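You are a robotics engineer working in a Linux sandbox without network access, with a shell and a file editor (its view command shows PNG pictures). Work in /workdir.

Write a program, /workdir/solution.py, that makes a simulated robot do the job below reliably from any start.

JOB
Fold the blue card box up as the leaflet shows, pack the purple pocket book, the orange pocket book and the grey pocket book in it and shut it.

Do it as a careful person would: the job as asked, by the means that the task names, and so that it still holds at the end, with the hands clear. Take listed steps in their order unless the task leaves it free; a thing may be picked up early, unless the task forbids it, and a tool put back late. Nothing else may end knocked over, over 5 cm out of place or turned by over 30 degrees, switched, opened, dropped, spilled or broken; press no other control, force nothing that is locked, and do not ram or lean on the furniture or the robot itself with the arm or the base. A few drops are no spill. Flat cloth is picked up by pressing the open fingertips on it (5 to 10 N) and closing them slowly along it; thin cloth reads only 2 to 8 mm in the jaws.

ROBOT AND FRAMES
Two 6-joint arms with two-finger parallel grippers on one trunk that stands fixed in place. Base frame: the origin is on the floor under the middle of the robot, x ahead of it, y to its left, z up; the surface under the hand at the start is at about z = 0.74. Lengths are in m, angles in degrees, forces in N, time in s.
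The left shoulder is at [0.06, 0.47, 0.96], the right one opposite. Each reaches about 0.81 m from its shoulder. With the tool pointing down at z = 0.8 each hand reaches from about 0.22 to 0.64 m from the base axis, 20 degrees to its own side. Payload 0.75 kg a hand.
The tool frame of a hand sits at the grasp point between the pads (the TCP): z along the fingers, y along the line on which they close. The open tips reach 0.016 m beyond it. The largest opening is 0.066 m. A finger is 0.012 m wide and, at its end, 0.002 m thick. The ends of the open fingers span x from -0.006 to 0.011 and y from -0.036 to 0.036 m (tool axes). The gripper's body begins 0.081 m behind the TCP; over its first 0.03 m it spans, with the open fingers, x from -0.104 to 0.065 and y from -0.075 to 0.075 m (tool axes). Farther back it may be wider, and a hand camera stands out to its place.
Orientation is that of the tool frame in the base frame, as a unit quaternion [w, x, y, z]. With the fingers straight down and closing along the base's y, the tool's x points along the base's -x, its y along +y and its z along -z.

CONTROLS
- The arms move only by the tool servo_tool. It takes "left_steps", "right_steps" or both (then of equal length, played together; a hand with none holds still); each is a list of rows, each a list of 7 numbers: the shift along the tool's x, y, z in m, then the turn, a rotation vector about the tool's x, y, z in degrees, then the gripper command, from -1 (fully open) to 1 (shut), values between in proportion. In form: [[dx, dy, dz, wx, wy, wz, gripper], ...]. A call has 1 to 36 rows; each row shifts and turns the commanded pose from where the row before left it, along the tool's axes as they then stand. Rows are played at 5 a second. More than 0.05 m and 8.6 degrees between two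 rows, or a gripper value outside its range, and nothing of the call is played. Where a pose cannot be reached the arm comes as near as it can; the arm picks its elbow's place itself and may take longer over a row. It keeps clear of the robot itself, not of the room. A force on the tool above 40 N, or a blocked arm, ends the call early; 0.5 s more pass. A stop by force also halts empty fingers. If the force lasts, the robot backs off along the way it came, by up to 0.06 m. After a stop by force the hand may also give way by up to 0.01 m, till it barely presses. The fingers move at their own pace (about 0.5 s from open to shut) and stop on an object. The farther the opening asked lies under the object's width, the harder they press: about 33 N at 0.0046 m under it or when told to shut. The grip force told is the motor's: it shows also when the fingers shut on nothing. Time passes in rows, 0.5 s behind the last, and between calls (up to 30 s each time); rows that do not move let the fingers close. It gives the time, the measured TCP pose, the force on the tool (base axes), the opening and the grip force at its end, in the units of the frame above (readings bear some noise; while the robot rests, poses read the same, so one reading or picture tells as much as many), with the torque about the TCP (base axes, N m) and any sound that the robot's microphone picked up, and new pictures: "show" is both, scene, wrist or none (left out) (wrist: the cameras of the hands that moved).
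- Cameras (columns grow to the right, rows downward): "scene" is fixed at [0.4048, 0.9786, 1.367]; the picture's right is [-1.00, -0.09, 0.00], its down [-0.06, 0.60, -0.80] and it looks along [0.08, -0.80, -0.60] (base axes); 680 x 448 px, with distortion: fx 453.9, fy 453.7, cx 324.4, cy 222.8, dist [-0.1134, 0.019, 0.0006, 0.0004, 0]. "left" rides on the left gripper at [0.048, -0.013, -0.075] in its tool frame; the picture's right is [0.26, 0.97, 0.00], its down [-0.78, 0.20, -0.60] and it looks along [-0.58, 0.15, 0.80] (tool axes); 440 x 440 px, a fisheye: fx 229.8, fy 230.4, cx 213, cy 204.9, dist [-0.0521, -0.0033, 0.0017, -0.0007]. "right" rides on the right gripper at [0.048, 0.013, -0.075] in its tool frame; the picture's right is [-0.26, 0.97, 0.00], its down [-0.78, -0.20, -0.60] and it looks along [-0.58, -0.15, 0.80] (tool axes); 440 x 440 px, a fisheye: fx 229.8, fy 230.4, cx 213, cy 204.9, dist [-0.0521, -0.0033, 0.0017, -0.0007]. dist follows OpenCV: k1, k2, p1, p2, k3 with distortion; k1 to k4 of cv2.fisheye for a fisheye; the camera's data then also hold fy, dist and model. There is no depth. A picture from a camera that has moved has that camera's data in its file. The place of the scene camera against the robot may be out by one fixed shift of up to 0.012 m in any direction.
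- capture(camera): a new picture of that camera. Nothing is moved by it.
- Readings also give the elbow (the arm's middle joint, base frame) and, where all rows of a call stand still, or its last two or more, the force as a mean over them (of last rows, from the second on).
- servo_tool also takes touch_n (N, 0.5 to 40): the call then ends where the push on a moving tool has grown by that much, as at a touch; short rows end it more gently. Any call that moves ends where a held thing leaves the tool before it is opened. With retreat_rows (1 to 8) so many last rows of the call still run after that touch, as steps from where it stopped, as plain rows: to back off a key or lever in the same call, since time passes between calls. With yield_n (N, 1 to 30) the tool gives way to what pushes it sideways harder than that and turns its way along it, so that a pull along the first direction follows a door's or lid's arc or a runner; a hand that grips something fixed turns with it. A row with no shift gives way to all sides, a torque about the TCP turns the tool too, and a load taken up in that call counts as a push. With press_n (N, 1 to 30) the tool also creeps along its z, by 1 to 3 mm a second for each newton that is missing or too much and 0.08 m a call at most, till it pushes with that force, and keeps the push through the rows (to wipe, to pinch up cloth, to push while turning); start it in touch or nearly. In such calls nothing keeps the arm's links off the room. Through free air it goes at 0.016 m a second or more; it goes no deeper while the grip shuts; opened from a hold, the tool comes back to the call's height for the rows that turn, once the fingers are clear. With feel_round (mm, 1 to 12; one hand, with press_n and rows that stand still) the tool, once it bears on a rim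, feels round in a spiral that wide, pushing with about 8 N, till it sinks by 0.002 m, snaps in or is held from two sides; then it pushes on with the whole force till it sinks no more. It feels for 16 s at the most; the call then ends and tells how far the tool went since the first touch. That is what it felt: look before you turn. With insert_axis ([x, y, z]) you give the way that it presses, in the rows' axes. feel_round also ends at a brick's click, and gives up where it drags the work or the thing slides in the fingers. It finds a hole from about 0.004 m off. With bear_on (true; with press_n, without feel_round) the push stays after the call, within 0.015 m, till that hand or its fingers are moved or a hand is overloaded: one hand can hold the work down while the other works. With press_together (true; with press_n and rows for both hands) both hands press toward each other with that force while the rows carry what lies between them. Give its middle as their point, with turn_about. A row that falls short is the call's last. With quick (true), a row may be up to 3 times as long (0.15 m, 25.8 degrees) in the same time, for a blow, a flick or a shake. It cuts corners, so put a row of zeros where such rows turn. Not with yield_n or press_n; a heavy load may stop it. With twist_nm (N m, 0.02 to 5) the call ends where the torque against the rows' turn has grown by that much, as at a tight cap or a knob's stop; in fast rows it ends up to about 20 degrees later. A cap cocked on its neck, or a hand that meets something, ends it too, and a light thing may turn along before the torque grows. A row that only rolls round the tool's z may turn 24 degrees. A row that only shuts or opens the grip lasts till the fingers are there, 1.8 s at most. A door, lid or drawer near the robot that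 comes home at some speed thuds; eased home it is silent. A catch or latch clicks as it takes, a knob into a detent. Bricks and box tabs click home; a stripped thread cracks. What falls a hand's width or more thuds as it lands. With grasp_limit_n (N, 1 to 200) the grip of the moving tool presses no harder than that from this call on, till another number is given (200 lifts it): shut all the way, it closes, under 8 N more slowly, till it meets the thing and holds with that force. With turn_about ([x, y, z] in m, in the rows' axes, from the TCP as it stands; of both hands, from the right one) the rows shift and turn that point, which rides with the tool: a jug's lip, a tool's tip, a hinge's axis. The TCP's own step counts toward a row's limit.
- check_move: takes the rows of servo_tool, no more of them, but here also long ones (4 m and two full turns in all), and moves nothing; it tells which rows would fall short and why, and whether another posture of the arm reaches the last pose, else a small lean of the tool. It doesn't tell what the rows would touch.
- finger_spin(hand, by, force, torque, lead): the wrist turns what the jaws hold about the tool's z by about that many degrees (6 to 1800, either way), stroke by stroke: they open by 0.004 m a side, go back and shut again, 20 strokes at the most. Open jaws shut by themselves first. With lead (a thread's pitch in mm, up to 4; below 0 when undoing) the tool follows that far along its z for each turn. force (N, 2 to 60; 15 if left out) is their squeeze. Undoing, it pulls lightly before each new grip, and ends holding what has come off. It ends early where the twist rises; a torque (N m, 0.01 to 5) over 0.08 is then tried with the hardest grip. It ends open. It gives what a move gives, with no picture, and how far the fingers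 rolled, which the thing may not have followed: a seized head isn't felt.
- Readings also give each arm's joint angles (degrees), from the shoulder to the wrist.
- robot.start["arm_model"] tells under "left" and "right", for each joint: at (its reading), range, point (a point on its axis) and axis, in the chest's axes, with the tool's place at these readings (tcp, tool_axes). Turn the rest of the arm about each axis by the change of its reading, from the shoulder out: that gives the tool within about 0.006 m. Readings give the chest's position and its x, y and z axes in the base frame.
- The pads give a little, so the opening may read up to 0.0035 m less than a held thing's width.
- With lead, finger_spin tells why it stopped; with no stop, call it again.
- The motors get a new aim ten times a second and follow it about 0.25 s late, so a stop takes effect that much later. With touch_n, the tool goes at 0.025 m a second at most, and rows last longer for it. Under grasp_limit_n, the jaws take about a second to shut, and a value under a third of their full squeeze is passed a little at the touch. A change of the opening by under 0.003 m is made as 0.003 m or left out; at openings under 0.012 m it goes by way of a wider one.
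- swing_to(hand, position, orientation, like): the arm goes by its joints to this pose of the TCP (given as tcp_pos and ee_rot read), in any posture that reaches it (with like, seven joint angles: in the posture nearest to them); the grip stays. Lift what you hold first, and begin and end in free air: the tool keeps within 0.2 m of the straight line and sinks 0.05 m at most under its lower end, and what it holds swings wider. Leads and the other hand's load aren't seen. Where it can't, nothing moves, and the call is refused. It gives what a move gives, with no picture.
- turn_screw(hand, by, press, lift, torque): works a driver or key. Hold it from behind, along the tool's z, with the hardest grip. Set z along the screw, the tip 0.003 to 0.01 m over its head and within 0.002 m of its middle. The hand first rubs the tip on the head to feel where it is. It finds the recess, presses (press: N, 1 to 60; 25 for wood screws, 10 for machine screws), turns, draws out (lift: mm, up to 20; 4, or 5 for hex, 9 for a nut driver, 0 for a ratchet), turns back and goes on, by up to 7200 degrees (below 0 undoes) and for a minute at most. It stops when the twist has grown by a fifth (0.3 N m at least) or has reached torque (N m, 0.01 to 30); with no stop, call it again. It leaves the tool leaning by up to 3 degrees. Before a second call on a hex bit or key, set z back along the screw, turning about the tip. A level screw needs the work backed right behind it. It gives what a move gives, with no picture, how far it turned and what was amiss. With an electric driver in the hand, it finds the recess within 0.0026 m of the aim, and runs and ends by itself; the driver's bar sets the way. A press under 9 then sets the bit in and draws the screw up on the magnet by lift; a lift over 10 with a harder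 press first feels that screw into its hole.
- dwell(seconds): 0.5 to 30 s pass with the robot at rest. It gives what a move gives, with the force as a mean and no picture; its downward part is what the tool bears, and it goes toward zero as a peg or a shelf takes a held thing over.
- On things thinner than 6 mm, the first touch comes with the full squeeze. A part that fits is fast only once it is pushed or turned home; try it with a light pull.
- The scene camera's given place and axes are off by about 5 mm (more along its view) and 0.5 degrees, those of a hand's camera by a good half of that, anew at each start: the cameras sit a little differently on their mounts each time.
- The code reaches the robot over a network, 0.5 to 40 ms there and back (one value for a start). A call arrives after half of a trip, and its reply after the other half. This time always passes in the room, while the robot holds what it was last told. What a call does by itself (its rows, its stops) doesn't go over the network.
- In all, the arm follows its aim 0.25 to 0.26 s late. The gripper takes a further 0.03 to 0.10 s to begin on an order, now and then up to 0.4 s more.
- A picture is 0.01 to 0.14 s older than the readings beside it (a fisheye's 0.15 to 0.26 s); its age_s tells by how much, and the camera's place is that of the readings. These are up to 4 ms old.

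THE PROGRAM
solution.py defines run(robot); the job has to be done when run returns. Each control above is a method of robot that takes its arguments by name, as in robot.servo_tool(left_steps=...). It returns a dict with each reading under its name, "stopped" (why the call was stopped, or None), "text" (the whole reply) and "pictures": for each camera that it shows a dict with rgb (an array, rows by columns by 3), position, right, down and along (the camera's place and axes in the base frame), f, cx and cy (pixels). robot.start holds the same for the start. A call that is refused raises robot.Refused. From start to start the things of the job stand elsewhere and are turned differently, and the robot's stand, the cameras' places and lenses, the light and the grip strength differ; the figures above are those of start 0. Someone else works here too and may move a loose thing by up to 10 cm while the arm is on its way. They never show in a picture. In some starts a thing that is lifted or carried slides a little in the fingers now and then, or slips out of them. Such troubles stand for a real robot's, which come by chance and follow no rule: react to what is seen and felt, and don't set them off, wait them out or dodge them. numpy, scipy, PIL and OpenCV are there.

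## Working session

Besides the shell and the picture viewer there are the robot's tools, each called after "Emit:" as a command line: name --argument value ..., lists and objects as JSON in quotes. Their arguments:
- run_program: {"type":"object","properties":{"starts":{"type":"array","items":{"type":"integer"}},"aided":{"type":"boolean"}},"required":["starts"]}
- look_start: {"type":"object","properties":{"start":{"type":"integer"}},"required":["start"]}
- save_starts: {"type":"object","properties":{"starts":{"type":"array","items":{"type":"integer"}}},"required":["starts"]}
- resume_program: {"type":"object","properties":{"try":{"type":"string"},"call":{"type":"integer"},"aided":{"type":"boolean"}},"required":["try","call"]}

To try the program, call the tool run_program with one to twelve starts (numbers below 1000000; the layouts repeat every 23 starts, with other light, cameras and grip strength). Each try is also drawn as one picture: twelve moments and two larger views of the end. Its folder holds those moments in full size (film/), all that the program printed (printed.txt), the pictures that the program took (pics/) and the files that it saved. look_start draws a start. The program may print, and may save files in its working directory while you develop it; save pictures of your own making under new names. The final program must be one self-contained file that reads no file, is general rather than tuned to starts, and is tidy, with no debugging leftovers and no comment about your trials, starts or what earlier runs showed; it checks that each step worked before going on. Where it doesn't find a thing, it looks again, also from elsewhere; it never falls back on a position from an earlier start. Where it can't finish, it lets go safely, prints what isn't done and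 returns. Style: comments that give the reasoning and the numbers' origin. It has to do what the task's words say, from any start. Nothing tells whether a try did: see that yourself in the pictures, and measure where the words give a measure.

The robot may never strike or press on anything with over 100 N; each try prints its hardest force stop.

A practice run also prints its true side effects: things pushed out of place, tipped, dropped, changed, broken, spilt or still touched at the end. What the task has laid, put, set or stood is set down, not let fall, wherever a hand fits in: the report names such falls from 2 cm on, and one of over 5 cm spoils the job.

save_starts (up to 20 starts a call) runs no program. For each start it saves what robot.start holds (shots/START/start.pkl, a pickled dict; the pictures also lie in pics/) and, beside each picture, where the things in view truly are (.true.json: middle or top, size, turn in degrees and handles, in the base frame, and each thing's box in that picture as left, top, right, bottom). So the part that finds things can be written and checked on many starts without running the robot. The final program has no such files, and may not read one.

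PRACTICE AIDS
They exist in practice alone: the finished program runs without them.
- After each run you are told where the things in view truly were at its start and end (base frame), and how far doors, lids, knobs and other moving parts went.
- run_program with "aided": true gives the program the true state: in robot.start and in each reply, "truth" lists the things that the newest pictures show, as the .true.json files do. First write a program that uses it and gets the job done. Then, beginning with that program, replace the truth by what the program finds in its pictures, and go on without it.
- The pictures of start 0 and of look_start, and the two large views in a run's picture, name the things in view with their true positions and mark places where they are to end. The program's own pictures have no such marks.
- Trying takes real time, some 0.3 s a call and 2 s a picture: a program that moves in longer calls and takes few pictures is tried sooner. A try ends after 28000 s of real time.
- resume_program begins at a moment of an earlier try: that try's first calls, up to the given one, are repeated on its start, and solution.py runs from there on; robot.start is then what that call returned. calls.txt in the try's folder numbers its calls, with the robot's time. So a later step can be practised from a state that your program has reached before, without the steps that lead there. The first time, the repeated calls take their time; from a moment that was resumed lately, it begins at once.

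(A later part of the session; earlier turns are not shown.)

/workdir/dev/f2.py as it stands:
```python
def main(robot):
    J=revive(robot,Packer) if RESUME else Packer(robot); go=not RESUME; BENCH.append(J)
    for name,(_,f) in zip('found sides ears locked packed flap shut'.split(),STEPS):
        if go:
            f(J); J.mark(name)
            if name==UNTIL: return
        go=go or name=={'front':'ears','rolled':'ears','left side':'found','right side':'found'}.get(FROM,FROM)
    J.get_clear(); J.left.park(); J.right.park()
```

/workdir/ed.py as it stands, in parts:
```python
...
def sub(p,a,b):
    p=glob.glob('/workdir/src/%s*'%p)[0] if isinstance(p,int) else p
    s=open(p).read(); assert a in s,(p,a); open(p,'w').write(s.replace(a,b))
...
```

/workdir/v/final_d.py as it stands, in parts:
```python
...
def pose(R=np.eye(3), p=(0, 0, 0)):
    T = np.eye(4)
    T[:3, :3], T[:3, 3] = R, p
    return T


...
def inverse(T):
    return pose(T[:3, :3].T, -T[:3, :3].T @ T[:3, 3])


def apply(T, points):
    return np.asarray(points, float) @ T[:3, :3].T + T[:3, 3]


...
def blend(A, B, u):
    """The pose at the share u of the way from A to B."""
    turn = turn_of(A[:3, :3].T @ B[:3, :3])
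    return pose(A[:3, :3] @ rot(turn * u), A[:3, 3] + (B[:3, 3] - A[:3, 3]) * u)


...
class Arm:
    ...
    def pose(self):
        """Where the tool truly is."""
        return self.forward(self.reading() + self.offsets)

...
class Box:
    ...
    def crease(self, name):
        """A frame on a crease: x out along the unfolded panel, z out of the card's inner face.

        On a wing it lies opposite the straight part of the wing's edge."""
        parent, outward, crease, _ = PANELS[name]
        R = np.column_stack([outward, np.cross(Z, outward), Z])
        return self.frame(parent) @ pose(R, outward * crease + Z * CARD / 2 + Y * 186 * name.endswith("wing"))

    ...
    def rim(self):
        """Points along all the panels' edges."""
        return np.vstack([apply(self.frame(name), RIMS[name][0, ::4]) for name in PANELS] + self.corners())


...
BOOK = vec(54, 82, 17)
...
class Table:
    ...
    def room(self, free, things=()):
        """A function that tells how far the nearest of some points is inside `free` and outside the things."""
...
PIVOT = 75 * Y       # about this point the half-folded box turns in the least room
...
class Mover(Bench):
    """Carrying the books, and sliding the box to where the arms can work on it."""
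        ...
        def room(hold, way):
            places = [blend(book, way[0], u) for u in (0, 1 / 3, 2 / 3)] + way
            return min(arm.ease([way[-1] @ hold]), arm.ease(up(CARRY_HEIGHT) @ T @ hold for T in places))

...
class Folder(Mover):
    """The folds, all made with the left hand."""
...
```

View /workdir/v/a.png

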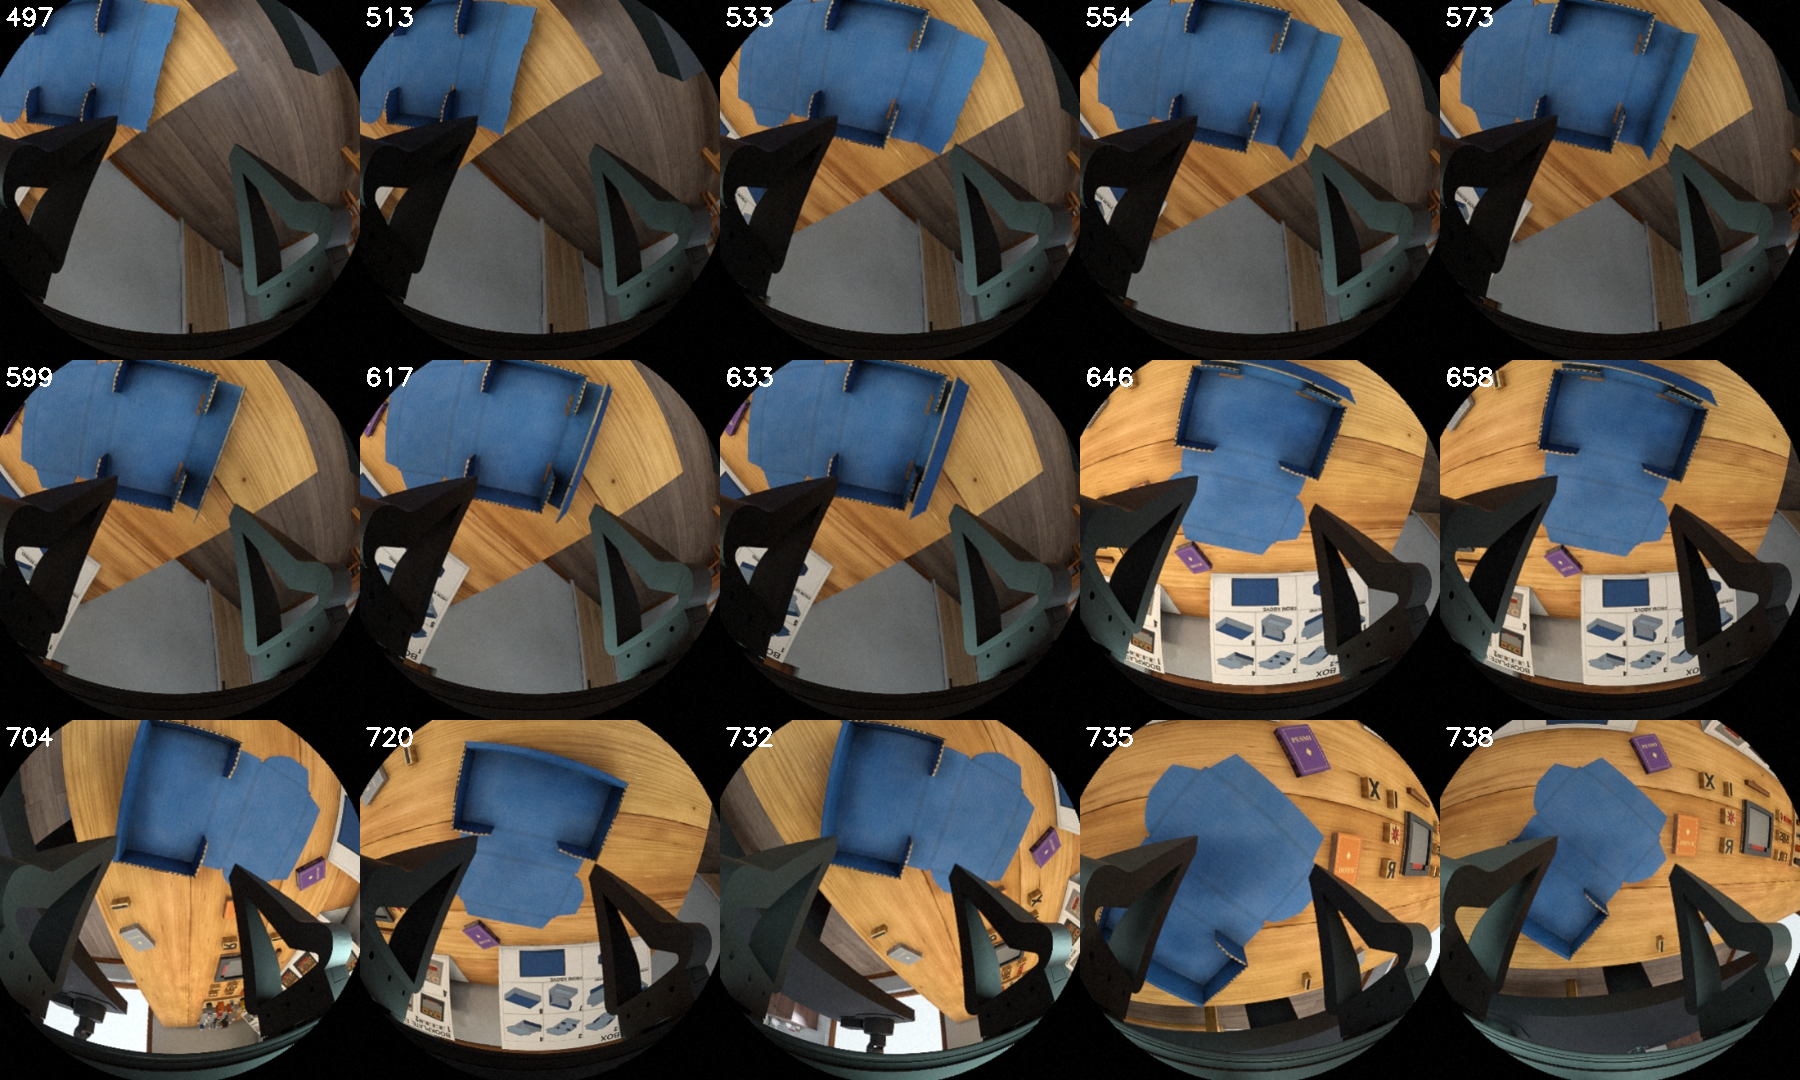

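```bash
cd /workdir && cat src/70_fold.py
```

```text
# --------------------------------------------------------------------------------------- folding

LIFTED = 21    # once the hand has rocked this far, a flat panel's edge no longer slips off the finger


def rest_angle(held):
    """Where a crease springs back to from the angle at which it was held for some seconds.

    This is a straight line through angles measured on this card."""
    return 0.664 * (held - 14)


def leaning_in(point, lean, back, headings):
    """Poses of the right hand, leaning in low over the box's right side, its jaws one above the other.

    The back of the lower finger lies on the point, `back` from its tip. With a heading over 0 the hand
    comes more from behind."""
    contact = TIP - (0, 2 + 0.42 * back, back)
    return [tool_at(point, rot_z(heading) @ rot_y(lean) @ axes(-Z, -X), contact) for heading in headings]


class Stroke:
    """The geometry of one bend of a crease. One finger holds the card down before the crease;
    the other takes the panel's far edge and is rocked up over the first.

    The small lengths, of 1.3 to 2.5 mm, allow for half the card's thickness and for the fingertips' rounding."""

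    def __init__(self, crease, edge, goal, farthest):
        out, _, height = apply(inverse(crease), edge)
        self.crease, self.out, self.height, self.flat = crease, out, max(height, 0), height < 6
        self.length, self.angle = np.hypot(out, self.height), atan2(self.height, out)
        # The holding finger stands as far from the crease as the jaws allow, which gives the most bend.
        stand = WIDE - out if self.flat else np.clip(WIDE - 5 - max(0, out) - 1.5 * sin(self.angle), 5, farthest)
        self.stand = stand
        # The hand is rocked to this tilt.
        top = 45 if self.angle < 42 else 35
        while self.bend(top) > goal and top > 10:
            top -= 1
        # There the jaws close further, until the edge would meet the holding finger.
        goal = min(goal, top + 88 + asin((stand * cos(top) - 2.5 * sin(top) - 1.3) / self.length))
        if goal > top + 90:
            closed = (stand * sin(goal) + 1.5 + 2.3 * cos(goal)) / sin(goal - top)
        else:
            closed = self.span(top, goal)
        self.top, self.goal, self.closed = top, goal, max(closed, NARROW)
        # On the way up the jaws are told to close to this, so that they keep squeezing.
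        self.pinch = max(self.span(top) - 12, self.closed, 30, stand * cos(top) + 12)

    def bend(self, tilt):
        """The crease's angle with the hand rocked to a tilt."""
        return tilt + asin((self.height + self.stand * sin(tilt)) / self.length)

    def span(self, tilt, bent=None):
        """The opening at which the jaws then touch the edge."""
        return self.stand * cos(tilt) + self.length * cos((bent or self.bend(tilt)) - tilt) - 2.5 * sin(tilt)

    def tool(self, way, tilt, opening, lift=0):
        """The hand's pose. The holding fingertip rolls back a little as the hand rocks."""
        spot = (-self.stand - 1.8 - 0.07 * max(tilt, 0), 0, 1.3 + lift)
        return self.crease @ tool_at(spot, rot_y(-tilt) @ axes(-Z, way * X), TIP - Y * way * (opening / 2 + 1.8))

    def pinching(self, way, tilt):
        return self.tool(way, tilt, max(self.span(tilt), self.pinch)), self.pinch

    def beyond_edge(self, way, distance, lift=0):
        """The pose with the outer fingertip on the table beyond a flat panel's edge, the other clear of the card."""
        spot = (self.out + distance, 0, lift - CARD / 2)
        return self.crease @ tool_at(spot, rot_y(5) @ axes(-Z, way * X), TIP + Y * way * WIDE / 2)


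class Folder(Mover):
    """The folds, all made with the left hand."""

    def meet_edge(self, stroke, way):
        """Feel for the table well beyond a flat panel's edge, then draw the fingertip in until it nudges the blank.

        Moves the stroke to where the edge then lies, and returns the height at which the table was felt."""
        # The finger comes down wide, since a folded panel may stand on that edge.
        self.approach(stroke.beyond_edge(way, 18, 6), WIDE)
        self.play([(stroke.beyond_edge(way, 7, 4), None)], speed=4)
        self.play([(stroke.beyond_edge(way, 7), None)], speed=1.5)
        self.play([(stroke.beyond_edge(way, 7), None)], -4 * Z)
        floor = self.fingertips(way)[2]
        # A fingertip that bears on the table sticks to it, and one that rises too far passes over the card.
        lift = floor + 0.6
        for _ in range(3):
            self.play([(stroke.beyond_edge(way, 5, lift + 0.4), None)], speed=1)
            self.play([(stroke.beyond_edge(way, -5, lift), None)], -3 * stroke.crease[:3, 0], speed=2)
            over = self.fingertips(way)[2] - floor
            say("over %.1f" % over)
            if over < CARD:
                break
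            lift -= over - 0.6
        felt = apply(inverse(stroke.crease), self.fingertips(way))[0]
        stroke.crease = stroke.crease @ pose(p=(felt - stroke.out) * X)
        self.rep("met %.1f" % floor, stroke.crease)
        return floor

    def lift_edge(self, stroke, way, count):
        """Pinch a flat panel's edge and lift it off the table."""
        arm, outward, floor = self.left, stroke.crease[:3, 0], self.meet_edge(stroke, way)
        # The hand rocks until the outer fingertip just leaves the table; then the other bears all the load.
        # That is a matter of tenths of a millimetre, so each new try takes it a little differently.
        for low in np.arange(-2.9, 0, 0.3):
            self.play([(stroke.tool(way, low, WIDE), None)], -15 * Z, turn_speed=1.2)
            if self.fingertips(way)[2] > floor + (-0.1, -0.3, 0.1, -0.5)[count % 4]:
                break
        # The jaws are told to close by so little that a holding finger which slips does not get to the crease.
        self.play([(stroke.tool(way, low, WIDE), 56)], -15 * Z - 2 * outward, rest=5, grasp_limit_n=5)
        stroke.stand, stroke.crease = arm.gap() - stroke.out, stroke.crease @ pose(p=(arm.gap() - WIDE) * X)
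        # Only friction lifts the edge. Rather than squeeze harder, the hand drags at the blank as
        # hard as the table lets it; and it goes slowly, so that the crease has time to give.
        self.play([(stroke.tool(way, 0, stroke.span(0)), None)], -25 * Z - 3 * outward, turn_speed=1.2)
        self.play([(pose(p=-0.2 * min(tilt, 14) * outward) @ stroke.tool(way, tilt, stroke.span(tilt)), None)
                   for tilt in (0, 0, 2, 4, 6, *np.linspace(8, LIFTED, 27))], -25 * Z - 6.5 * outward, grasp_limit_n=9)
        self.rep("%s %.1f o=%.1f O=%.1f" % (stroke.name, low, stroke.stand + stroke.out, stroke.span(LIFTED)), stroke.crease)

    def take_edge(self, stroke, way):
        """Stand the holding finger on the card, and gently pinch the edge of a panel that is already raised."""
        self.approach(stroke.tool(way, 0, WIDE, 4), WIDE)
        self.play([(stroke.tool(way, 0, WIDE), None)], speed=1.5)
        self.play([(stroke.tool(way, 0, WIDE), None)], -11 * Z)
        self.play([stroke.pinching(way, 0)], -11 * Z, rest=6, grasp_limit_n=5)
        self.play([stroke.pinching(way, 0)], -21 * Z)

    def rock(self, stroke, way, squeeze):
        """Rock the pinched edge over and hold it there while the crease sets.

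        Returns the angle reached, or 0 after a slip."""
        press, reached = -21 * Z - 3 * stroke.crease[:3, 0], stroke.bend(stroke.top)
        tilts = np.linspace(LIFTED if stroke.flat else 0, stroke.top, 16 if stroke.angle < 42 else 8)
        self.play([stroke.pinching(way, tilt) for tilt in tilts], press, grasp_limit_n=squeeze)
        self.rep("%s top %d d=%.0f O=%.1f" % (stroke.name, stroke.top, stroke.stand, stroke.span(stroke.top)), stroke.crease)
        if self.left.gap() >= stroke.pinch + 2:
            self.wait(3)
            return reached
        # Card that was low still keeps the jaws apart at the top, unless the finger has slipped off its edge.
        if stroke.height <= 15:
            return 0
        if stroke.pinch > stroke.closed + 3:
            openings = np.arange(stroke.closed, stroke.pinch - 3, 4)[::-1]
            stops = [(stroke.tool(way, stroke.top, opening), opening) for opening in openings]
            self.play(stops, press, rest=1, grasp_limit_n=15)
            self.rep("closed g=%.0f end=%.1f" % (stroke.goal, stroke.closed), stroke.crease)
        self.wait(6)
        return stroke.goal

    def release(self, stroke, way, tilt):
        """Let the panel spring back gently, with the holding finger still on the card, and rise."""
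        gap = self.left.gap()
        openings = np.arange(WIDE, max(12, gap + 3), -6)[::-1]
        stops = [(stroke.tool(way, tilt, min(WIDE, opening + 6)), opening) for opening in openings]
        self.play([(stroke.tool(way, tilt, min(WIDE, gap + 4)), None), *stops], -12 * Z)
        self.play([(stroke.tool(way, less, WIDE), WIDE) for less in np.linspace(tilt, 0, 8)], -6 * Z, turn_speed=7)
        self.play([(stroke.tool(way, 0, WIDE, lift), None) for lift in (6, 70)], speed=20)

    def bend(self, name, goal, rim, farthest, count):
        """Bend a crease towards an angle in one stroke, by the far edge of the panel `rim`.

        The holding finger stays within `farthest` of the crease. Returns the angle reached, or 0 after a slip."""
        self.keep_off()
        arm, crease = self.use(self.left), self.box.crease(name)
        if name in SIDES:
            # A side that lies far from the shoulder is worked on near its closer end.
            away = apply(inverse(self.box.place @ crease), arm.shoulder)[1]
            crease = crease @ pose(p=np.sign(away) * np.clip(abs(away) - 430, 0, 40) * Y)
        # From above, a panel that is raised by less than 16 degrees cannot be told from a flat one.
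        if self.box.angles[name] < 16:
            self.box.angles[name] = 0
        stroke = Stroke(crease, self.box.edge(rim), goal, farthest)
        stroke.name = name

        def poses(way):
            rocked = [stroke.tool(way, tilt, WIDE) for tilt in np.linspace(0, stroke.top, 4)]
            feeling = [stroke.beyond_edge(way, 18)] if stroke.flat else []
            return [stroke.tool(way, 0, WIDE, 80), *feeling, *rocked, stroke.tool(way, stroke.top, 20)]

        way = self.reach(poses, pressed=apply(crease, [(0, 0, 0), (-stroke.stand, 0, 0)]))
        if stroke.flat:
            self.lift_edge(stroke, way, count)
        else:
            self.take_edge(stroke, way)
        # Squeezed hard, a panel with a second crease in it would buckle at that one.
        reached = self.rock(stroke, way, 6 if not stroke.flat else 9 if rim == name else 7)
        self.release(stroke, way, stroke.top)
        return reached

    def fold(self, name, goal, least, rim=None, farthest=46):
        """Bend a crease stroke by stroke, over to `goal`, until it stays at `least` or beyond."""
        for count in range(24):
            if self.box.angles[name] >= least:
                return
            reached = self.attempt(self.bend, name, goal, rim or name, farthest, count)
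            if reached:
                self.box.angles[name] = max(self.box.angles[name], rest_angle(reached))
            loose = {name: np.arange(0, self.box.angles[name] + 13 if reached else 121, 3)}
            if name.endswith("side") and reached and reached > 150:
                # Bent right over, a side presses its ears on the walls, which bends them back.
                self.box.angles.update({ear: -32 for ear in PANELS if PANELS[ear][0] == name})
            # A steep panel is looked at from over the box's middle. From there a low one would have the
            # outline of a flat one, so that is looked at from beyond its edge.
            self.see(loose, apply(self.box.crease(name), X * (65 if self.box.angles[name] < 45 else -75)))
            if reached == goal:
                goal += np.clip(least + 2 - self.box.angles[name], 3, 8)
        if self.box.angles[name] < least - 4:
            raise Failed("the %s does not stay folded" % name)

    def fold_sides(self):
        """The nearer side comes first: once it stands, the blank can be turned by it."""
        shoulder = apply(inverse(self.box.place), self.left.shoulder)
        for side in sorted(SIDES, key=lambda side: np.linalg.norm(self.box.edge(side) - shoulder)):
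            # By rest_angle it takes 150 degrees to stay square; the rest makes up for the arm's give.
            self.fold(side, 163, 89)
            self.mark(side)

    def turn_ear(self, name, goal):
        """Take an ear by its faces and swing it in."""
        arm, (side, outward, crease, _) = self.use(self.left), PANELS[name]
        upward, start = PANELS[side][1], self.box.angles[name]

        def tool(way, angle, lift=0, ease=0, upright=90):
            # Meanwhile the side leans out, so that the ear's tip clears the card and the slots in it.
            box = self.box.folded({side: upright - 6 * ease, name: angle})
            spot = upward * (137 + lift) + outward * (crease + depth(name) - 17) + Z * CARD / 2
            T = box.frame(name) @ tool_at(spot, axes(-upward, way * Z))
            # The hand leans so as to press the side's far end on the table, against the box's turning along.
            pitch = np.cross(outward, Z) * (5 if "back" in name else 3) * ease
            return about(upward * 106.5 + outward * 64, rot(pitch)) @ T

        def swing(way, count):
            return [tool(way, start + (goal - start) * u, 0, u ** 0.5) for u in np.linspace(0, 1, count)]

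        way = self.reach(lambda w: [tool(w, start, 60), *swing(w, 7), tool(w, rest_angle(goal), upright=97)])
        self.approach(tool(way, start, 22), 30)
        self.play([(tool(way, start), None)], speed=8)
        self.play([(tool(way, start), 0)], rest=2, grasp_limit_n=200)
        self.rep(name + " grip")
        if arm.holds_card():
            self.play([(T, None) for T in swing(way, 26)[1:]])
            self.rep("turned")
            self.wait(5)
            self.box.angles[name] = rest_angle(goal)
            back = [tool(way, goal + (rest_angle(goal) - goal) * u, 0, 1 - u) for u in np.linspace(0, 1, 9)[1:]]
            self.play([(T, None) for T in back], turn_speed=8.4)
            self.rep("back")
            # The side stays where it is left, so it is tipped in until the ear sits on the base and slips in the jaws.
            self.play([(tool(way, rest_angle(goal), upright=97), None)], turn_speed=2, rest=5)
            self.rep("in")
        self.let_go(arm)

    def fold_ear(self, name):
        """Turn an ear in until it is seen to stay about square, which by rest_angle takes 151 degrees."""
        side, outward = PANELS[name][:2]
        for _ in range(5):
            loose = {side: np.arange(70, 101, 2), name: np.arange(-45, 100, 3)}
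            camera = self.see(loose, outward * 70 + PANELS[side][1] * 50)
            if self.box.angles[name] > 10:
                angle = find_cut_edge(camera, self.box, name, np.arange(10, 120))
                say(name, angle)
                self.box.angles[name] = angle or 45
                if self.box.angles[name] > 80:
                    return
            self.attempt(self.turn_ear, name, 151)
        raise Failed("the %s does not stay folded" % name)

    def fold_ears(self):
        for corner in ("right front", "right back", "left back", "left front"):
            self.fold_ear(corner + " ear")

    def raise_front(self):
        """Get the front wall to stay half up, with its top bent over."""
        for count in range(16):
            if self.box.angles["front wall"] > 44:
                return
            if self.box.angles["front wall"] < 16:
                # Only with its top out of the way do the jaws span the wall.
                self.fold("wall top", 143, 81, "inner wall", 36)
            reached = self.attempt(self.bend, "front wall", 95, "front wall", 5, count)
            if reached:
                self.box.angles["front wall"] = rest_angle(reached)
            # A steeper wall with its top less bent has much the same outline, so only likely angles are tried.
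            likely = np.arange(0, rest_angle(reached or 95) + 6, 3)
            self.see({"front wall": likely, "wall top": np.arange(0, 121, 3)}, (0, -20, 0))
        raise Failed("the front wall does not stay up")

    def hold(self, left, holds):
        """Hold the box still for a move of the left hand, and return the best way round for that.

        The right hand presses down on a wall in one of the poses `holds`."""
        options = [(way, hold) for way in (1, -1) for hold in holds
                   if all(hands_apart(T, hold) > 18 for T in left(way))]
        way, hold = self.reach(lambda option: left(option[0]), options,
                               lambda option: [option[1], up(60) @ option[1]], [apply(holds[0], TIP) * (1, 1, 0)])
        arm = self.use(self.right)
        self.approach(up(9) @ hold, 0, arm)
        self.play([(hold, 0)], arm=arm, speed=3)
        # It also bears inwards, where the ears prop the wall.
        for share in (0.3, 0.6, 0.8, 1, 1.2):
            self.play([(pose(p=-1.5 * share * X) @ hold, 0)], -20 * share * Z, arm=arm)
            if self.link.reply["right_contact_force"][2] > 18:
                break
        self.rep("hold", arm=arm)
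        return way

    def roll(self):
        """Push the front wall upright with one finger, wrap its top over the ears with the other, and pinch it flat.

        The wall is 48 mm high; upright, its outer face is at y = -65.5 and the inner wall's crease at y = -57.2."""
        arm, start = self.left, self.box.angles["front wall"]
        # The wall pushes back with about 5 N, which would turn the box if it were far from the holding hand.
        x = 35

        def tool(way, outer, lean, opening):
            return tool_at((x, *outer), rot_x(lean) @ axes(-Z, way * Y), TIP - Y * way * opening / 2), opening

        def pushing(way, wall, off=0):
            return tool(way, (-65.5 - 48 * cos(wall) - off, 48 * sin(wall) - 9), 0, WIDE)

        def wrapping(way, bend):
            far = np.interp(bend, (110, 150), (39, 47))
            inner = vec(-57.2 + far * sin(bend) - 1.5 * cos(bend), 49 + far * cos(bend) + 1.5 * sin(bend))
            outer = vec(-65, min(39, inner[1]))
            return tool(way, outer, atan2(*(inner - outer)[::-1]), np.linalg.norm(inner - outer))

        def poses(way):
            first = pushing(way, start, 7)[0]
            return [up(80) @ first, first, wrapping(way, 53)[0], wrapping(way, 170)[0]]

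        way = self.hold(poses, leaning_in((106.5, 25, 49.6), 56, 14, (-25, -8, 10, 30, 50)))
        self.approach(up(55) @ pushing(way, start, 7)[0], WIDE)
        self.play([pushing(way, start, 7)], speed=10)
        for share, walls in enumerate(np.linspace(start, 90, 9).reshape(3, 3), 1):
            self.play([pushing(way, wall) for wall in walls], 1.5 * share * Y, speed=4, grasp_limit_n=200)
        self.rep("push")
        if self.fingertips()[2] > 42.5:
            raise Stopped("the finger rode up on the front wall")
        press = 4.5 * Y - 2 * Z
        self.play([tool(way, (-65.5, 39), 42, WIDE)], press, turn_speed=3)
        self.rep("lean")
        # The jaws are quicker than the arm, so they follow it a row later.
        self.play([(tool(way, (-65.5, 39), 42, opening)[0], min(WIDE, opening + 3.5))
                   for opening in np.linspace(WIDE, 50, 6)], press)
        self.rep("over")
        if self.link.reply["left_grasp_force"] > 8:
            raise Stopped("the finger caught on the inner wall's edge")
        for share, bends in enumerate(np.linspace(53, 152, 24).reshape(4, 6)):
            self.play([wrapping(way, bend) for bend in bends], press - 3 * share * Z, speed=5)
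            self.rep("wrap")
        for _ in range(7):
            # At this opening the inner fingertip passes the inner wall's edge and comes down on the base.
            self.play([tool(way, (-65.5, 4.5), -3, 31.5)], press - 7 * Z, rest=1)
            rolled = self.pinch(way, x)
            if rolled:
                break
        if rolled:
            self.box.angles.update({name: 90 for name in PANELS if name.endswith(("side", "front ear", "front wall"))})
            self.box.angles.update({"wall top": 72, "inner wall": 106})
        self.let_go(arm)
        return rolled

    def pinch(self, way, x):
        """Pinch the inner wall against the outer one. Returns whether they now lie together.

        The tabs scrape over the base with about all the force that the jaws have. Rocking the hand
        makes the inner finger lift them a little."""
        def tool(height, lean, opening):
            return tool_at((x, -65.5, height), rot_x(lean) @ axes(-Z, way * Y), TIP - Y * way * opening / 2)

        # The double wall reads 8.4 mm with the tabs over their slots, and 9.3 mm with them on the slots' edges.
        for n in range(6):
            gap = self.left.gap()
            T = tool(5.5, 2 * n - 3, gap - 5) if gap > 15 else tool(6 + n, 0, 9)
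            self.play([(T, 0)], rest=3, grasp_limit_n=200)
            self.rep("shut")
            if self.left.gap() < 8.7:
                break
        together = 6 < self.left.gap() < 11.5
        # Its creases drive the inner wall down into the slots, once the jaws ease enough to let it slide.
        for squeeze in (200, 20, 14, 10, 7) if together else ():
            clicks = self.link.clicks
            self.play([(tool(5, 0, 8.3), 0)], -2 * Z, rest=6, grasp_limit_n=squeeze)
            self.rep("ease")
            if self.link.clicks > clicks:
                break
        return together

    def seat_tabs(self):
        """Pinch the double wall once more, over each tab."""
        arm = self.use(self.left)

        def tool(way, x, height):
            return tool_at((x, WALL_MIDDLE, height), axes(-Z, way * Y))

        way = self.reach(lambda w: [tool(w, x, height) for x in (-40, 40) for height in (90, 5)])
        for x in (-40, 40):
            self.approach(tool(way, x, 62), 30)
            self.play([(tool(way, x, 5), None), (tool(way, x, 5), 14)], speed=8, rest=2)
            self.pinch(way, x)
            self.let_go(arm)

    def press_ridge(self):
        """Press the wall's top flat. Returns how high it then stands."""
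        arm = self.use(self.left)

        def tool(way, height):
            return tool_at((0, WALL_MIDDLE + 3, height), axes(-Z, way * X))

        way = self.reach(lambda w: [tool(w, 100), tool(w, 50)], pressed=[(0, -64, 0)])
        self.approach(tool(way, 59), WIDE)
        self.play([(tool(way, 52), None)], speed=2)
        for force in (8, 16, 23):
            self.play([(tool(way, 51), None)], -force * Z, rest=2)
        self.rep("ridge")
        self.wait(2)
        height = apply(arm.pose(), TIP)[2] - TABLE
        self.play([(tool(way, lift), None) for lift in (57, 100)])
        return height

    def lock_front(self):
        """Roll the front wall over the ears, until its two tabs have clicked into their slots."""
        for attempt in range(4):
            clicks = self.link.clicks
            if self.box.angles["front wall"] < 80:
                self.raise_front()
                self.mark("front")
                # A roll that fails leaves the sides leaning out, and then the wall would lever the ears inwards.
                for side in SIDES if attempt else ():
                    with suppress(Failed):
                        self.attempt(self.slide, [self.box.place] * 2, 0, [side])
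                self.attempt(self.roll)
                self.see({"front wall": np.arange(0, 91, 2)}, (0, 0, 0))
                self.mark("rolled")
            if self.box.angles["front wall"] > 80:
                if self.link.clicks < clicks + 2:
                    self.attempt(self.seat_tabs)
                height = self.attempt(self.press_ridge)
                self.box.angles.update({"wall top": 90, "inner wall": 90})
                self.see({"front wall": np.arange(30, 91, 2)}, (0, 0, 0))
                # With its tabs in the slots the wall is 51 mm high, and 2.5 mm more if they stand on the base.
                if self.box.angles["front wall"] > 80 and height and (height < 52 or self.link.clicks >= 2):
                    self.box.angles["front wall"], self.locked = 90, True
                    return
        raise Failed("the front wall does not lock")

    def fold_lid_edges(self):
        """The wings must stay just beyond square to pass inside the side walls.

        The flap is only started here, and bent further as it is tucked in."""
        for wing in ("left lid wing", "right lid wing"):
            self.fold(wing, 156, 88)
        self.fold("lid flap", 100, 52)
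```

```bash
cd /workdir && cat mk_all.sh mk_rand.sh; ls *.py dev; cat mock.py 2>/dev/null; grep -n "def rim" -A8 src/35_box.py; grep -n "\.room(" src/*.py; sed -n 1,40p src/10_base.py
```

```text
(timeout 560 python3 mock.py dev/f2.py 0 2 8 11 12 19 21 24 27 31 33 35 45 48 49 51 > v/m1.txt 2>&1 & timeout 560 python3 mock.py dev/f2.py 52 53 55 57 59 60 61 62 63 64 65 66 67 68 69 80 83 > v/m2.txt 2>&1; wait); cat v/m1.txt v/m2.txt | sed -E 's/(lef|rig|ove) //g' > v/mock.txt
A=""; B=""
for s in "$@"; do for i in 0 2 8 11 12 19 21 24 27 31 33 35 45 48 49 51; do A="$A $((s*1000+i))"; done; for i in 52 53 55 57 59 60 61 62 63 64 65 66 67 68 69 80 83; do B="$B $((s*1000+i))"; done; done
(python3 mock.py dev/f2.py $A > v/m1.txt 2>&1 & python3 mock.py dev/f2.py $B > v/m2.txt 2>&1; wait); cat v/m1.txt v/m2.txt | sed -E 's/(lef|rig|ove) //g' > v/mock.txt
L.py
ag.py
bi.py
bk.py
cam.py
cs.py
ct.py
ct2.py
cv1.py
dr.py
dr2.py
dr3.py
dr4.py
ds.py
e1.py
e2.py
e3.py
e4.py
e5.py
ed.py
fin.py
fin0.py
fin1.py
fit0.py
fit1.py
fit2.py
fit3.py
fit4.py
fit5.py
fl.py
fl2.py
fm.py
fs.py
idfit.py
idfit2.py
idfit3.py
kfit.py
lf.py
mg.py
mk.py
mock.py
mv.py
o.py
ov.py
ro.py
rv.py
sheet.py
sl.py
solution.py
sp.py
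st.py
t1.py
t2.py
t3.py
t4.py
t5.py
t6.py
t7.py
t8.py
tb.py
tc.py
tm.py
tr.py
vw.py
w1.py
w10.py
w2.py
w3.py
w4.py
w5.py
w6.py
w7.py
w8.py
w9.py

dev:
e1.py
e10.py
e11.py
e12.py
e13.py
e14.py
e15.py
e16.py
e17.py
e18.py
e19.py
e2.py
e20.py
e21.py
e3.py
e4.py
e5.py
e6.py
e7.py
e8.py
e9.py
f1.py
f2.py
f9.py
harness.py
hooks.py
job0.py
lib0.py
peek.py
q0.pkl
q13.pkl
q2.pkl
rep.py
x1.py
# kinematic dry run: no physics, no pictures
exec(open('L.py').read())
import sys
exec(open('dev/hooks.py').read()); RESUME=FROM=UNTIL=None; exec(open(sys.argv[1]).read())
Arm.lag=lambda self,q,h=0: np.zeros(6)
class Mock:
    def __init__(s,i):
        s.start=dict(start(i%23)); s.i=i; s.t=0; s.warn=[]; s.calls=0; s.pics=0
    def servo_tool(s,**kw):
        s.calls+=1; r=dict(stopped=None,text='heard: click, click')
        for n in ('left','right'):
            if n+'_steps' not in kw: continue
            arm=s.link.arms[n]; q=arm.reading(); T=arm.forward(q); rows=kw[n+'_steps']; assert 0<len(rows)<=36; s.t+=len(rows)/5+.5
            for row in rows:
                T=T@pose(rot(row[3:6]),np.array(row[:3])*1000); q=arm.joints(T,q); Tt=arm.forward(q+arm.offsets); hand=apply(Tt,HAND_POINTS)
                bad=[k for k,b in dict(limit=(q<JOINT_MIN).any() or (q>JOINT_MAX).any(),stand=np.maximum(hand[:,0]-172,hand[:,2]-838).min()<0,table=hand[40:,2].min()<745,sing=abs(q[4])<5,thing=s.hits(Tt,(1-row[6])*33)).items() if b]
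                if bad:
                    w=n[0]+':'+bad[0]+'@'+'/'.join(f.name for f in traceback.extract_stack()[-9:-4] if f.name not in('<lambda>','attempt','main'))
                    if w not in s.warn: s.warn.append(w); bad[0]=="limit" and s.warn.append(str(q.round())+str(arm.offsets.round(1)))
            o=(1-rows[-1][6])*33; st=[f.name for f in traceback.extract_stack()]
            if kw.get('grasp_limit_n') in (7,9) or abs(o-56)<1e-3: o+=8
            if o<1: o=53 if 'carry' in st else 8.3 if 'roll' in st or 'slide' in st or 'seat_tabs' in st else 2
            r.update({n+'_grasp_force':0,n+'_joint angles':np.insert(q,2,0),n+'_tcp_pos':T[:3,3]/1000,n+'_opening':o/1000})
        return r
    def hits(s,T,o):
        p=apply(T,np.vstack([finger(-1,o),finger(1,o)])); p=p[p[:,2]<TABLE+27]
        if not len(p) or {'carry','draw_in'}&{f.name for f in traceback.extract_stack()}: return False
        return any((np.abs(apply(inverse(B),p)[:,:2])<BOOK[:2]/2+2).all(1).any() for B in s.J.books.values())
    def dwell(s,seconds): s.t+=seconds; return dict(text='',stopped=None)
def look(self): self.link.robot.pics+=1; self.link.robot.t+=1; return self
Arm.look=look
def find_things(self):
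    r=self.link.robot; r.link=self.link; r.J=self; table,place,books=pickle.load(open('v/tables2.pkl','rb'))[r.i]
    self.box=Box(place); r.books=dict(books)
    self.use(self.left).park()
    for a in (self.left,self.right): self.survey(self.use(a),place)
    if r.rng:
        for a in (self.left,self.right): a.offsets=r.rng.normal(0,1,6)*vec(.3,.3,.3,2.3,1.7,2.3)
    self.find_books(PACKING_ORDER)
    t=self.table=Table.__new__(Table); t.__dict__.update(table)
STEPS=(("find",find_things),)+STEPS[1:]
find_cut_edge=lambda *a:88
match_blank=lambda c,*a:(1,None); fit_blank=lambda *a:(0,0,0)
match_box=lambda c,box,*a:(box,1+box.angles['lid']/1000); fit_box=lambda c,box,*a:(box,99)
def find_book(c,colour,frame,reach):
    B=c.link.robot.books[colour]; J=c.link.robot.J
    return (J.whereabouts(colour) if J.table else B),0.9
Bench.check_box=Bench.check_book=Bench.rep=lambda *a,**k:None
Bench.mark=lambda s,n:say(n)
def drift(c,box,*a):
    r=c.link.robot; J=r.J
    if r.rng is None: return box,99
    g=r.rng; st=[f.name for f in traceback.extract_stack()]; s=2 if 'reach' in st or 'keep_off' in st else 5
    return Box(box.place@about(PIVOT,rot_z(g.normal(0,s/3)))@pose(p=(*g.normal(0,s,2),0)),box.angles),99
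fit_box=drift
def find_book(c,colour,frame,reach):
    r=c.link.robot; B=r.books[colour]; J=r.J; g=r.rng
    if not J.table: return B,0.9
    B=J.whereabouts(colour)
    if g is not None and colour in J.books and r.moved<2 and g.random()<0.2:
        room=J.room_for(B,[J.box.place])
        for _ in range(20):
            N=pose(p=rot_z(g.uniform(0,360))@X*g.uniform(40,100))@B@pose(rot_z(g.uniform(-25,25)))
            if room(apply(N,BOOK_CORNERS))>8: r.moved+=1; say('MOVED'); r.last=N[:2,3].round(); return N,0.9
    return B,0.9
for i in (list(map(int,sys.argv[2:])) or range(23)):
    r=Mock(i%1000); r.rng=np.random.default_rng(i) if i>=1000 else None; r.moved=0; OUT.clear(); t0=time.time(); err=''
    try: main(r)
    except Failed as e: err='FAILED '+str(getattr(r,'last',''))+str(e)+' '+'/'.join(f.name for f in traceback.extract_tb(sys.exc_info()[2])[2:])
    out=' '.join(w[1][:2]+w[2][0] if w[1]=='carry' else '>'+','.join(str(round(float(x))) for x in re.findall(r'-?[\d.]+',' '.join(w[2:]))) if w[1]=='slide' else w[1][:3] for w in map(str.split,OUT) if w[1] not in PACKING_ORDER+('SOUND',))
    out=re.sub('fou |sid |inn |fro |rol |loc cal cal cal ','',out)
    print(i,'%ds c%d'%(r.t,time.time()-t0),out,*r.warn,err,flush=True)
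79:    def rim(self):
80-        """Points along all the panels' edges."""
81-        return np.vstack([apply(self.frame(name), RIMS[name][0, ::4]) for name in PANELS] + self.corners())
82-
83-
src/65_move.py:52:        return self.table.room(self.table.free, things)
src/65_move.py:182:        bare = self.table.room(self.table.free | self.table.air)
src/65_move.py:265:        rooms = table.room(table.free | table.air), table.room(np.ones_like(table.free), lying)
"""Fold a flat card blank into a box, pack three pocket books in it and shut its lid.

The steps follow the leaflet: raise the two sides, turn their four ears in, roll the front wall over
the ears until its tabs click into the base, lay the books in, fold the lid's wings and flap, and
tuck the lid in.

The arms' readings are off by several degrees, so each arm first calibrates itself and its camera on
the outline of the flat blank. From then on a model of the box (its place and the angle of each
crease) is fitted to a new picture after every move, and a move is repeated until the picture, the
jaws' opening or a click shows that it worked. Card springs back, so each crease is bent well beyond
its angle and held there. The left hand does the folding; the right one holds the box still and
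passes on books that lie out of the left one's reach.

Lengths are in mm, angles in degrees and forces in N throughout; only the robot's calls use metres.
"""
import copy
import re
from collections import deque
from contextlib import suppress
from itertools import islice, product

import cv2
import numpy as np
from scipy.ndimage import map_coordinates
from scipy.spatial.distance import cdist
from scipy.spatial.transform import Rotation

TABLE = 740.0    # the height of its top, from the robot's description
X, Y, Z = np.eye(3)


class Failed(Exception):
    """A step that did not work and cannot be repaired."""


class Stopped(Failed):
    """A move that the robot cut short."""


def vec(*values):
```

```bash
cd /workdir && python3 - <<'E'
import glob,re,numpy as np
n=0
for f in sorted(glob.glob('runs/*/out.txt')):
    last={};hit=[];carried=False;k=0
    for l in open(f):
        m=re.match(r'#(\d+) (purple|orange|grey) ([-\d.]+) \[\s*([-\d.]+)\s+([-\d.]+)\s*\]',l)
        if ' carry ' in l or ' draw ' in l:
            last.pop(cur,None) if 'cur' in dir() else None
        if m:
            cur=m[2];p=np.array([float(m[4]),float(m[5])]);s=float(m[3])
            if s>0.48:
                if cur in last:
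                    k+=1
                    if np.linalg.norm(p-last[cur][0])>15: hit.append((cur,last[cur][1],last[cur][0].tolist(),m[1],p.tolist()))
                last[cur]=(p,m[1])
    n+=k>1
    if hit: print(f,hit)
print(n)
E
grep -n "def room" -B8 -A16 src/50_survey.py | head -40; cat ed.py
```

```text
runs/092_start49/out.txt [('orange', '63', [621.0, -627.0], '66', [535.0, -722.0]), ('orange', '66', [535.0, -722.0], '75', [499.0, -62.0]), ('orange', '78', [494.0, -71.0], '87', [494.0, 7.0])]
runs/092_start57/out.txt [('orange', '62', [592.0, -183.0], '65', [594.0, -205.0]), ('orange', '65', [594.0, -205.0], '74', [725.0, -564.0]), ('orange', '74', [725.0, -564.0], '77', [730.0, -584.0])]
runs/097_start80/out.txt [('orange', '60', [530.0, 76.0], '589', [534.0, 61.0])]
runs/102_start118/out.txt [('purple', '57', [371.0, 48.0], '624', [369.0, 32.0])]
47
180-        # The edge is blurred by a centimetre in the map, and must not pass for a thing on the table.
181-        self.air = cv2.dilate(air, np.ones((11, 11)))
182-
183-    def paint(self, image, points, value, margin):
184-        polygon = ((hull(points) - self.LOW) / self.STEP).astype(np.int32)
185-        cv2.fillConvexPoly(image, polygon, value)
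186-        cv2.polylines(image, [polygon], True, value, int(2 * margin / self.STEP) + 1)
187-
188:    def room(self, free, things=()):
189-        """A function that tells how far the nearest of some points is inside `free` and outside the things."""
190-        free = free.copy()
191-        for corners in things:
192-            self.paint(free, corners, 0, 0)
193-        inner, outer = (cv2.distanceTransform(mask, cv2.DIST_L2, 5) for mask in (free, 1 - free))
194-        distance = np.clip(inner - outer, -99, 99) * self.STEP
195-
196:        def room_at(points):
197-            cells = (points[:, :2] - self.LOW) / self.STEP
198-            return map_coordinates(distance, cells.T[::-1], order=0, mode="nearest").min()
199-        return room_at
200-
201-
import glob
def sub(p,a,b):
    p=glob.glob('/workdir/src/%s*'%p)[0] if isinstance(p,int) else p
    s=open(p).read(); assert a in s,(p,a); open(p,'w').write(s.replace(a,b))
def cut(p,a,b,new):
    p=glob.glob('/workdir/src/%s*'%p)[0] if isinstance(p,int) else p
    s=open(p).read(); i=s.index(a); j=s.index(b,i+1) if b else len(s); open(p,'w').write(s[:i]+new+s[j:])
```

```bash
cd /workdir && sh mk_rand.sh 1 2 && cp v/mock.txt v/mock_before12.txt && grep -cE "FAILED|Traceback|@" v/mock.txt; grep -E "FAILED|Traceback|@" v/mock.txt | cut -c1-400; grep -o '>' v/mock.txt | wc -l; grep -n map_coordinates src/*.py
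```

```text
0
451
src/10_base.py:24:from scipy.ndimage import map_coordinates
src/30_cam.py:43:        return map_coordinates(image, [pixels[..., 1], pixels[..., 0]], order=1)
src/50_survey.py:198:            return map_coordinates(distance, cells.T[::-1], order=0, mode="nearest").min()
```

```bash
cd /workdir && PYTHONPATH=. python3 - <<'E'
from ed import *
sub('mock.py',"for i in (list(map(int,sys.argv[2:]))","""_bend=Folder.bend
def overlap(J,place,tag):
    r=J.link.robot; p=apply(place,J.box.rim())
    b=max([-(np.abs(apply(inverse(B),p))[:,:2]-BOOK[:2]/2).max(1).min() for B in J.books.values()],default=0)
    if not hasattr(r,'rm'):
        f=(J.table.free|J.table.air); n,lab,st,_=cv2.connectedComponentsWithStats(1-f)
        r.rm=J.table.room(((lab==0)|(st[lab,cv2.CC_STAT_AREA]>1500)).astype(np.uint8)); r.rb=J.table.room(f)
    for k,v in (('book',b),('small',-r.rm(p)),('any',-r.rb(p))): r.deep[tag+k]=max(r.deep.get(tag+k,0),v)
def bend(self,name,*a):
    out=_bend(self,name,*a); r=self.link.robot
    if r.rng: self.box.place=self.box.place@pose(p=-self.box.crease(name)[:3,0]*(1,1,0)*r.rng.uniform(5,16))
    overlap(self,self.box.place,'creep-'); return out
Folder.bend=bend
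_slide=Mover.slide
def slide(self,*a):
    s=self.box.place; _slide(self,*a); pv=pose(p=PIVOT)
    for u in np.linspace(0.25,1,13): overlap(self,blend(s@pv,self.box.place@pv,u)@inverse(pv),'slide-')
Mover.slide=slide
for i in (list(map(int,sys.argv[2:]))""")
sub('mock.py',"r.moved=0;","r.moved=0; r.deep={};")
sub('mock.py',"out,*r.warn,err,flush=True)","out,*r.warn,*['!%s=%d'%kv for kv in r.deep.items() if kv[1]>3],err,flush=True)")
E
sh mk_rand.sh 1 2 && cp v/mock.txt v/mock_before12.txt; grep -E "FAILED|Traceback|@" v/mock.txt | cut -c1-400; grep -o '>' v/mock.txt | wc -l; grep '!' v/mock.txt | sed -E 's/^([0-9]+) [^!]*/\1 /'
```

```text
2011 813s c5 >354,285,-91 >363,268,-70 ear >422,244,-70 >425,247,-69 cal car >380,190,-94 cal MOV cal MOV cal !creep-small=4 !creep-any=16 !slide-any=9 FAILED [439. -37.]the box cannot be brought within reach lock_front/attempt/roll/hold/reach
477
1000 !creep-any=12 
1002 !creep-small=6 !creep-any=6 
1008 !slide-small=6 !slide-any=6 !creep-small=6 !creep-any=6 
1011 !creep-book=8 
1012 !creep-small=10 !creep-any=10 !slide-small=12 !slide-any=12 
1031 !creep-small=4 !creep-any=4 !slide-small=6 !slide-any=6 
1045 !creep-any=9 !slide-any=6 
1049 !creep-book=26 !slide-book=24 
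1051 !creep-any=14 !slide-any=14 
2000 !creep-any=17 !slide-any=12 
2008 !slide-small=6 !slide-any=6 !creep-small=6 !creep-any=6 
2011 !creep-small=4 !creep-any=16 !slide-any=9 FAILED [439. -37.]the box cannot be brought within reach lock_front/attempt/roll/hold/reach
2024 !creep-any=6 
2031 !slide-small=6 !slide-any=6 
2033 !slide-book=3 
2045 !creep-small=6 !creep-any=23 !slide-small=9 !slide-any=9 
2048 !creep-any=14 !slide-any=9 
2049 !creep-book=6 
2051 !creep-book=5 
1052 !creep-any=9 !slide-any=9 
1055 !creep-any=13 !slide-any=6 
1057 !creep-book=11 
1061 !creep-small=8 !creep-any=12 
1063 !creep-any=9 !slide-any=6 
1066 !slide-any=6 
1069 !creep-any=17 !slide-any=6 
1080 !creep-small=4 !creep-any=4 
2055 !creep-any=18 !slide-any=12 
2059 !creep-any=8 
2061 !creep-small=8 !creep-any=8 
2063 !creep-any=21 !slide-any=12 
2069 !creep-any=8 
2080 !creep-book=6 
```

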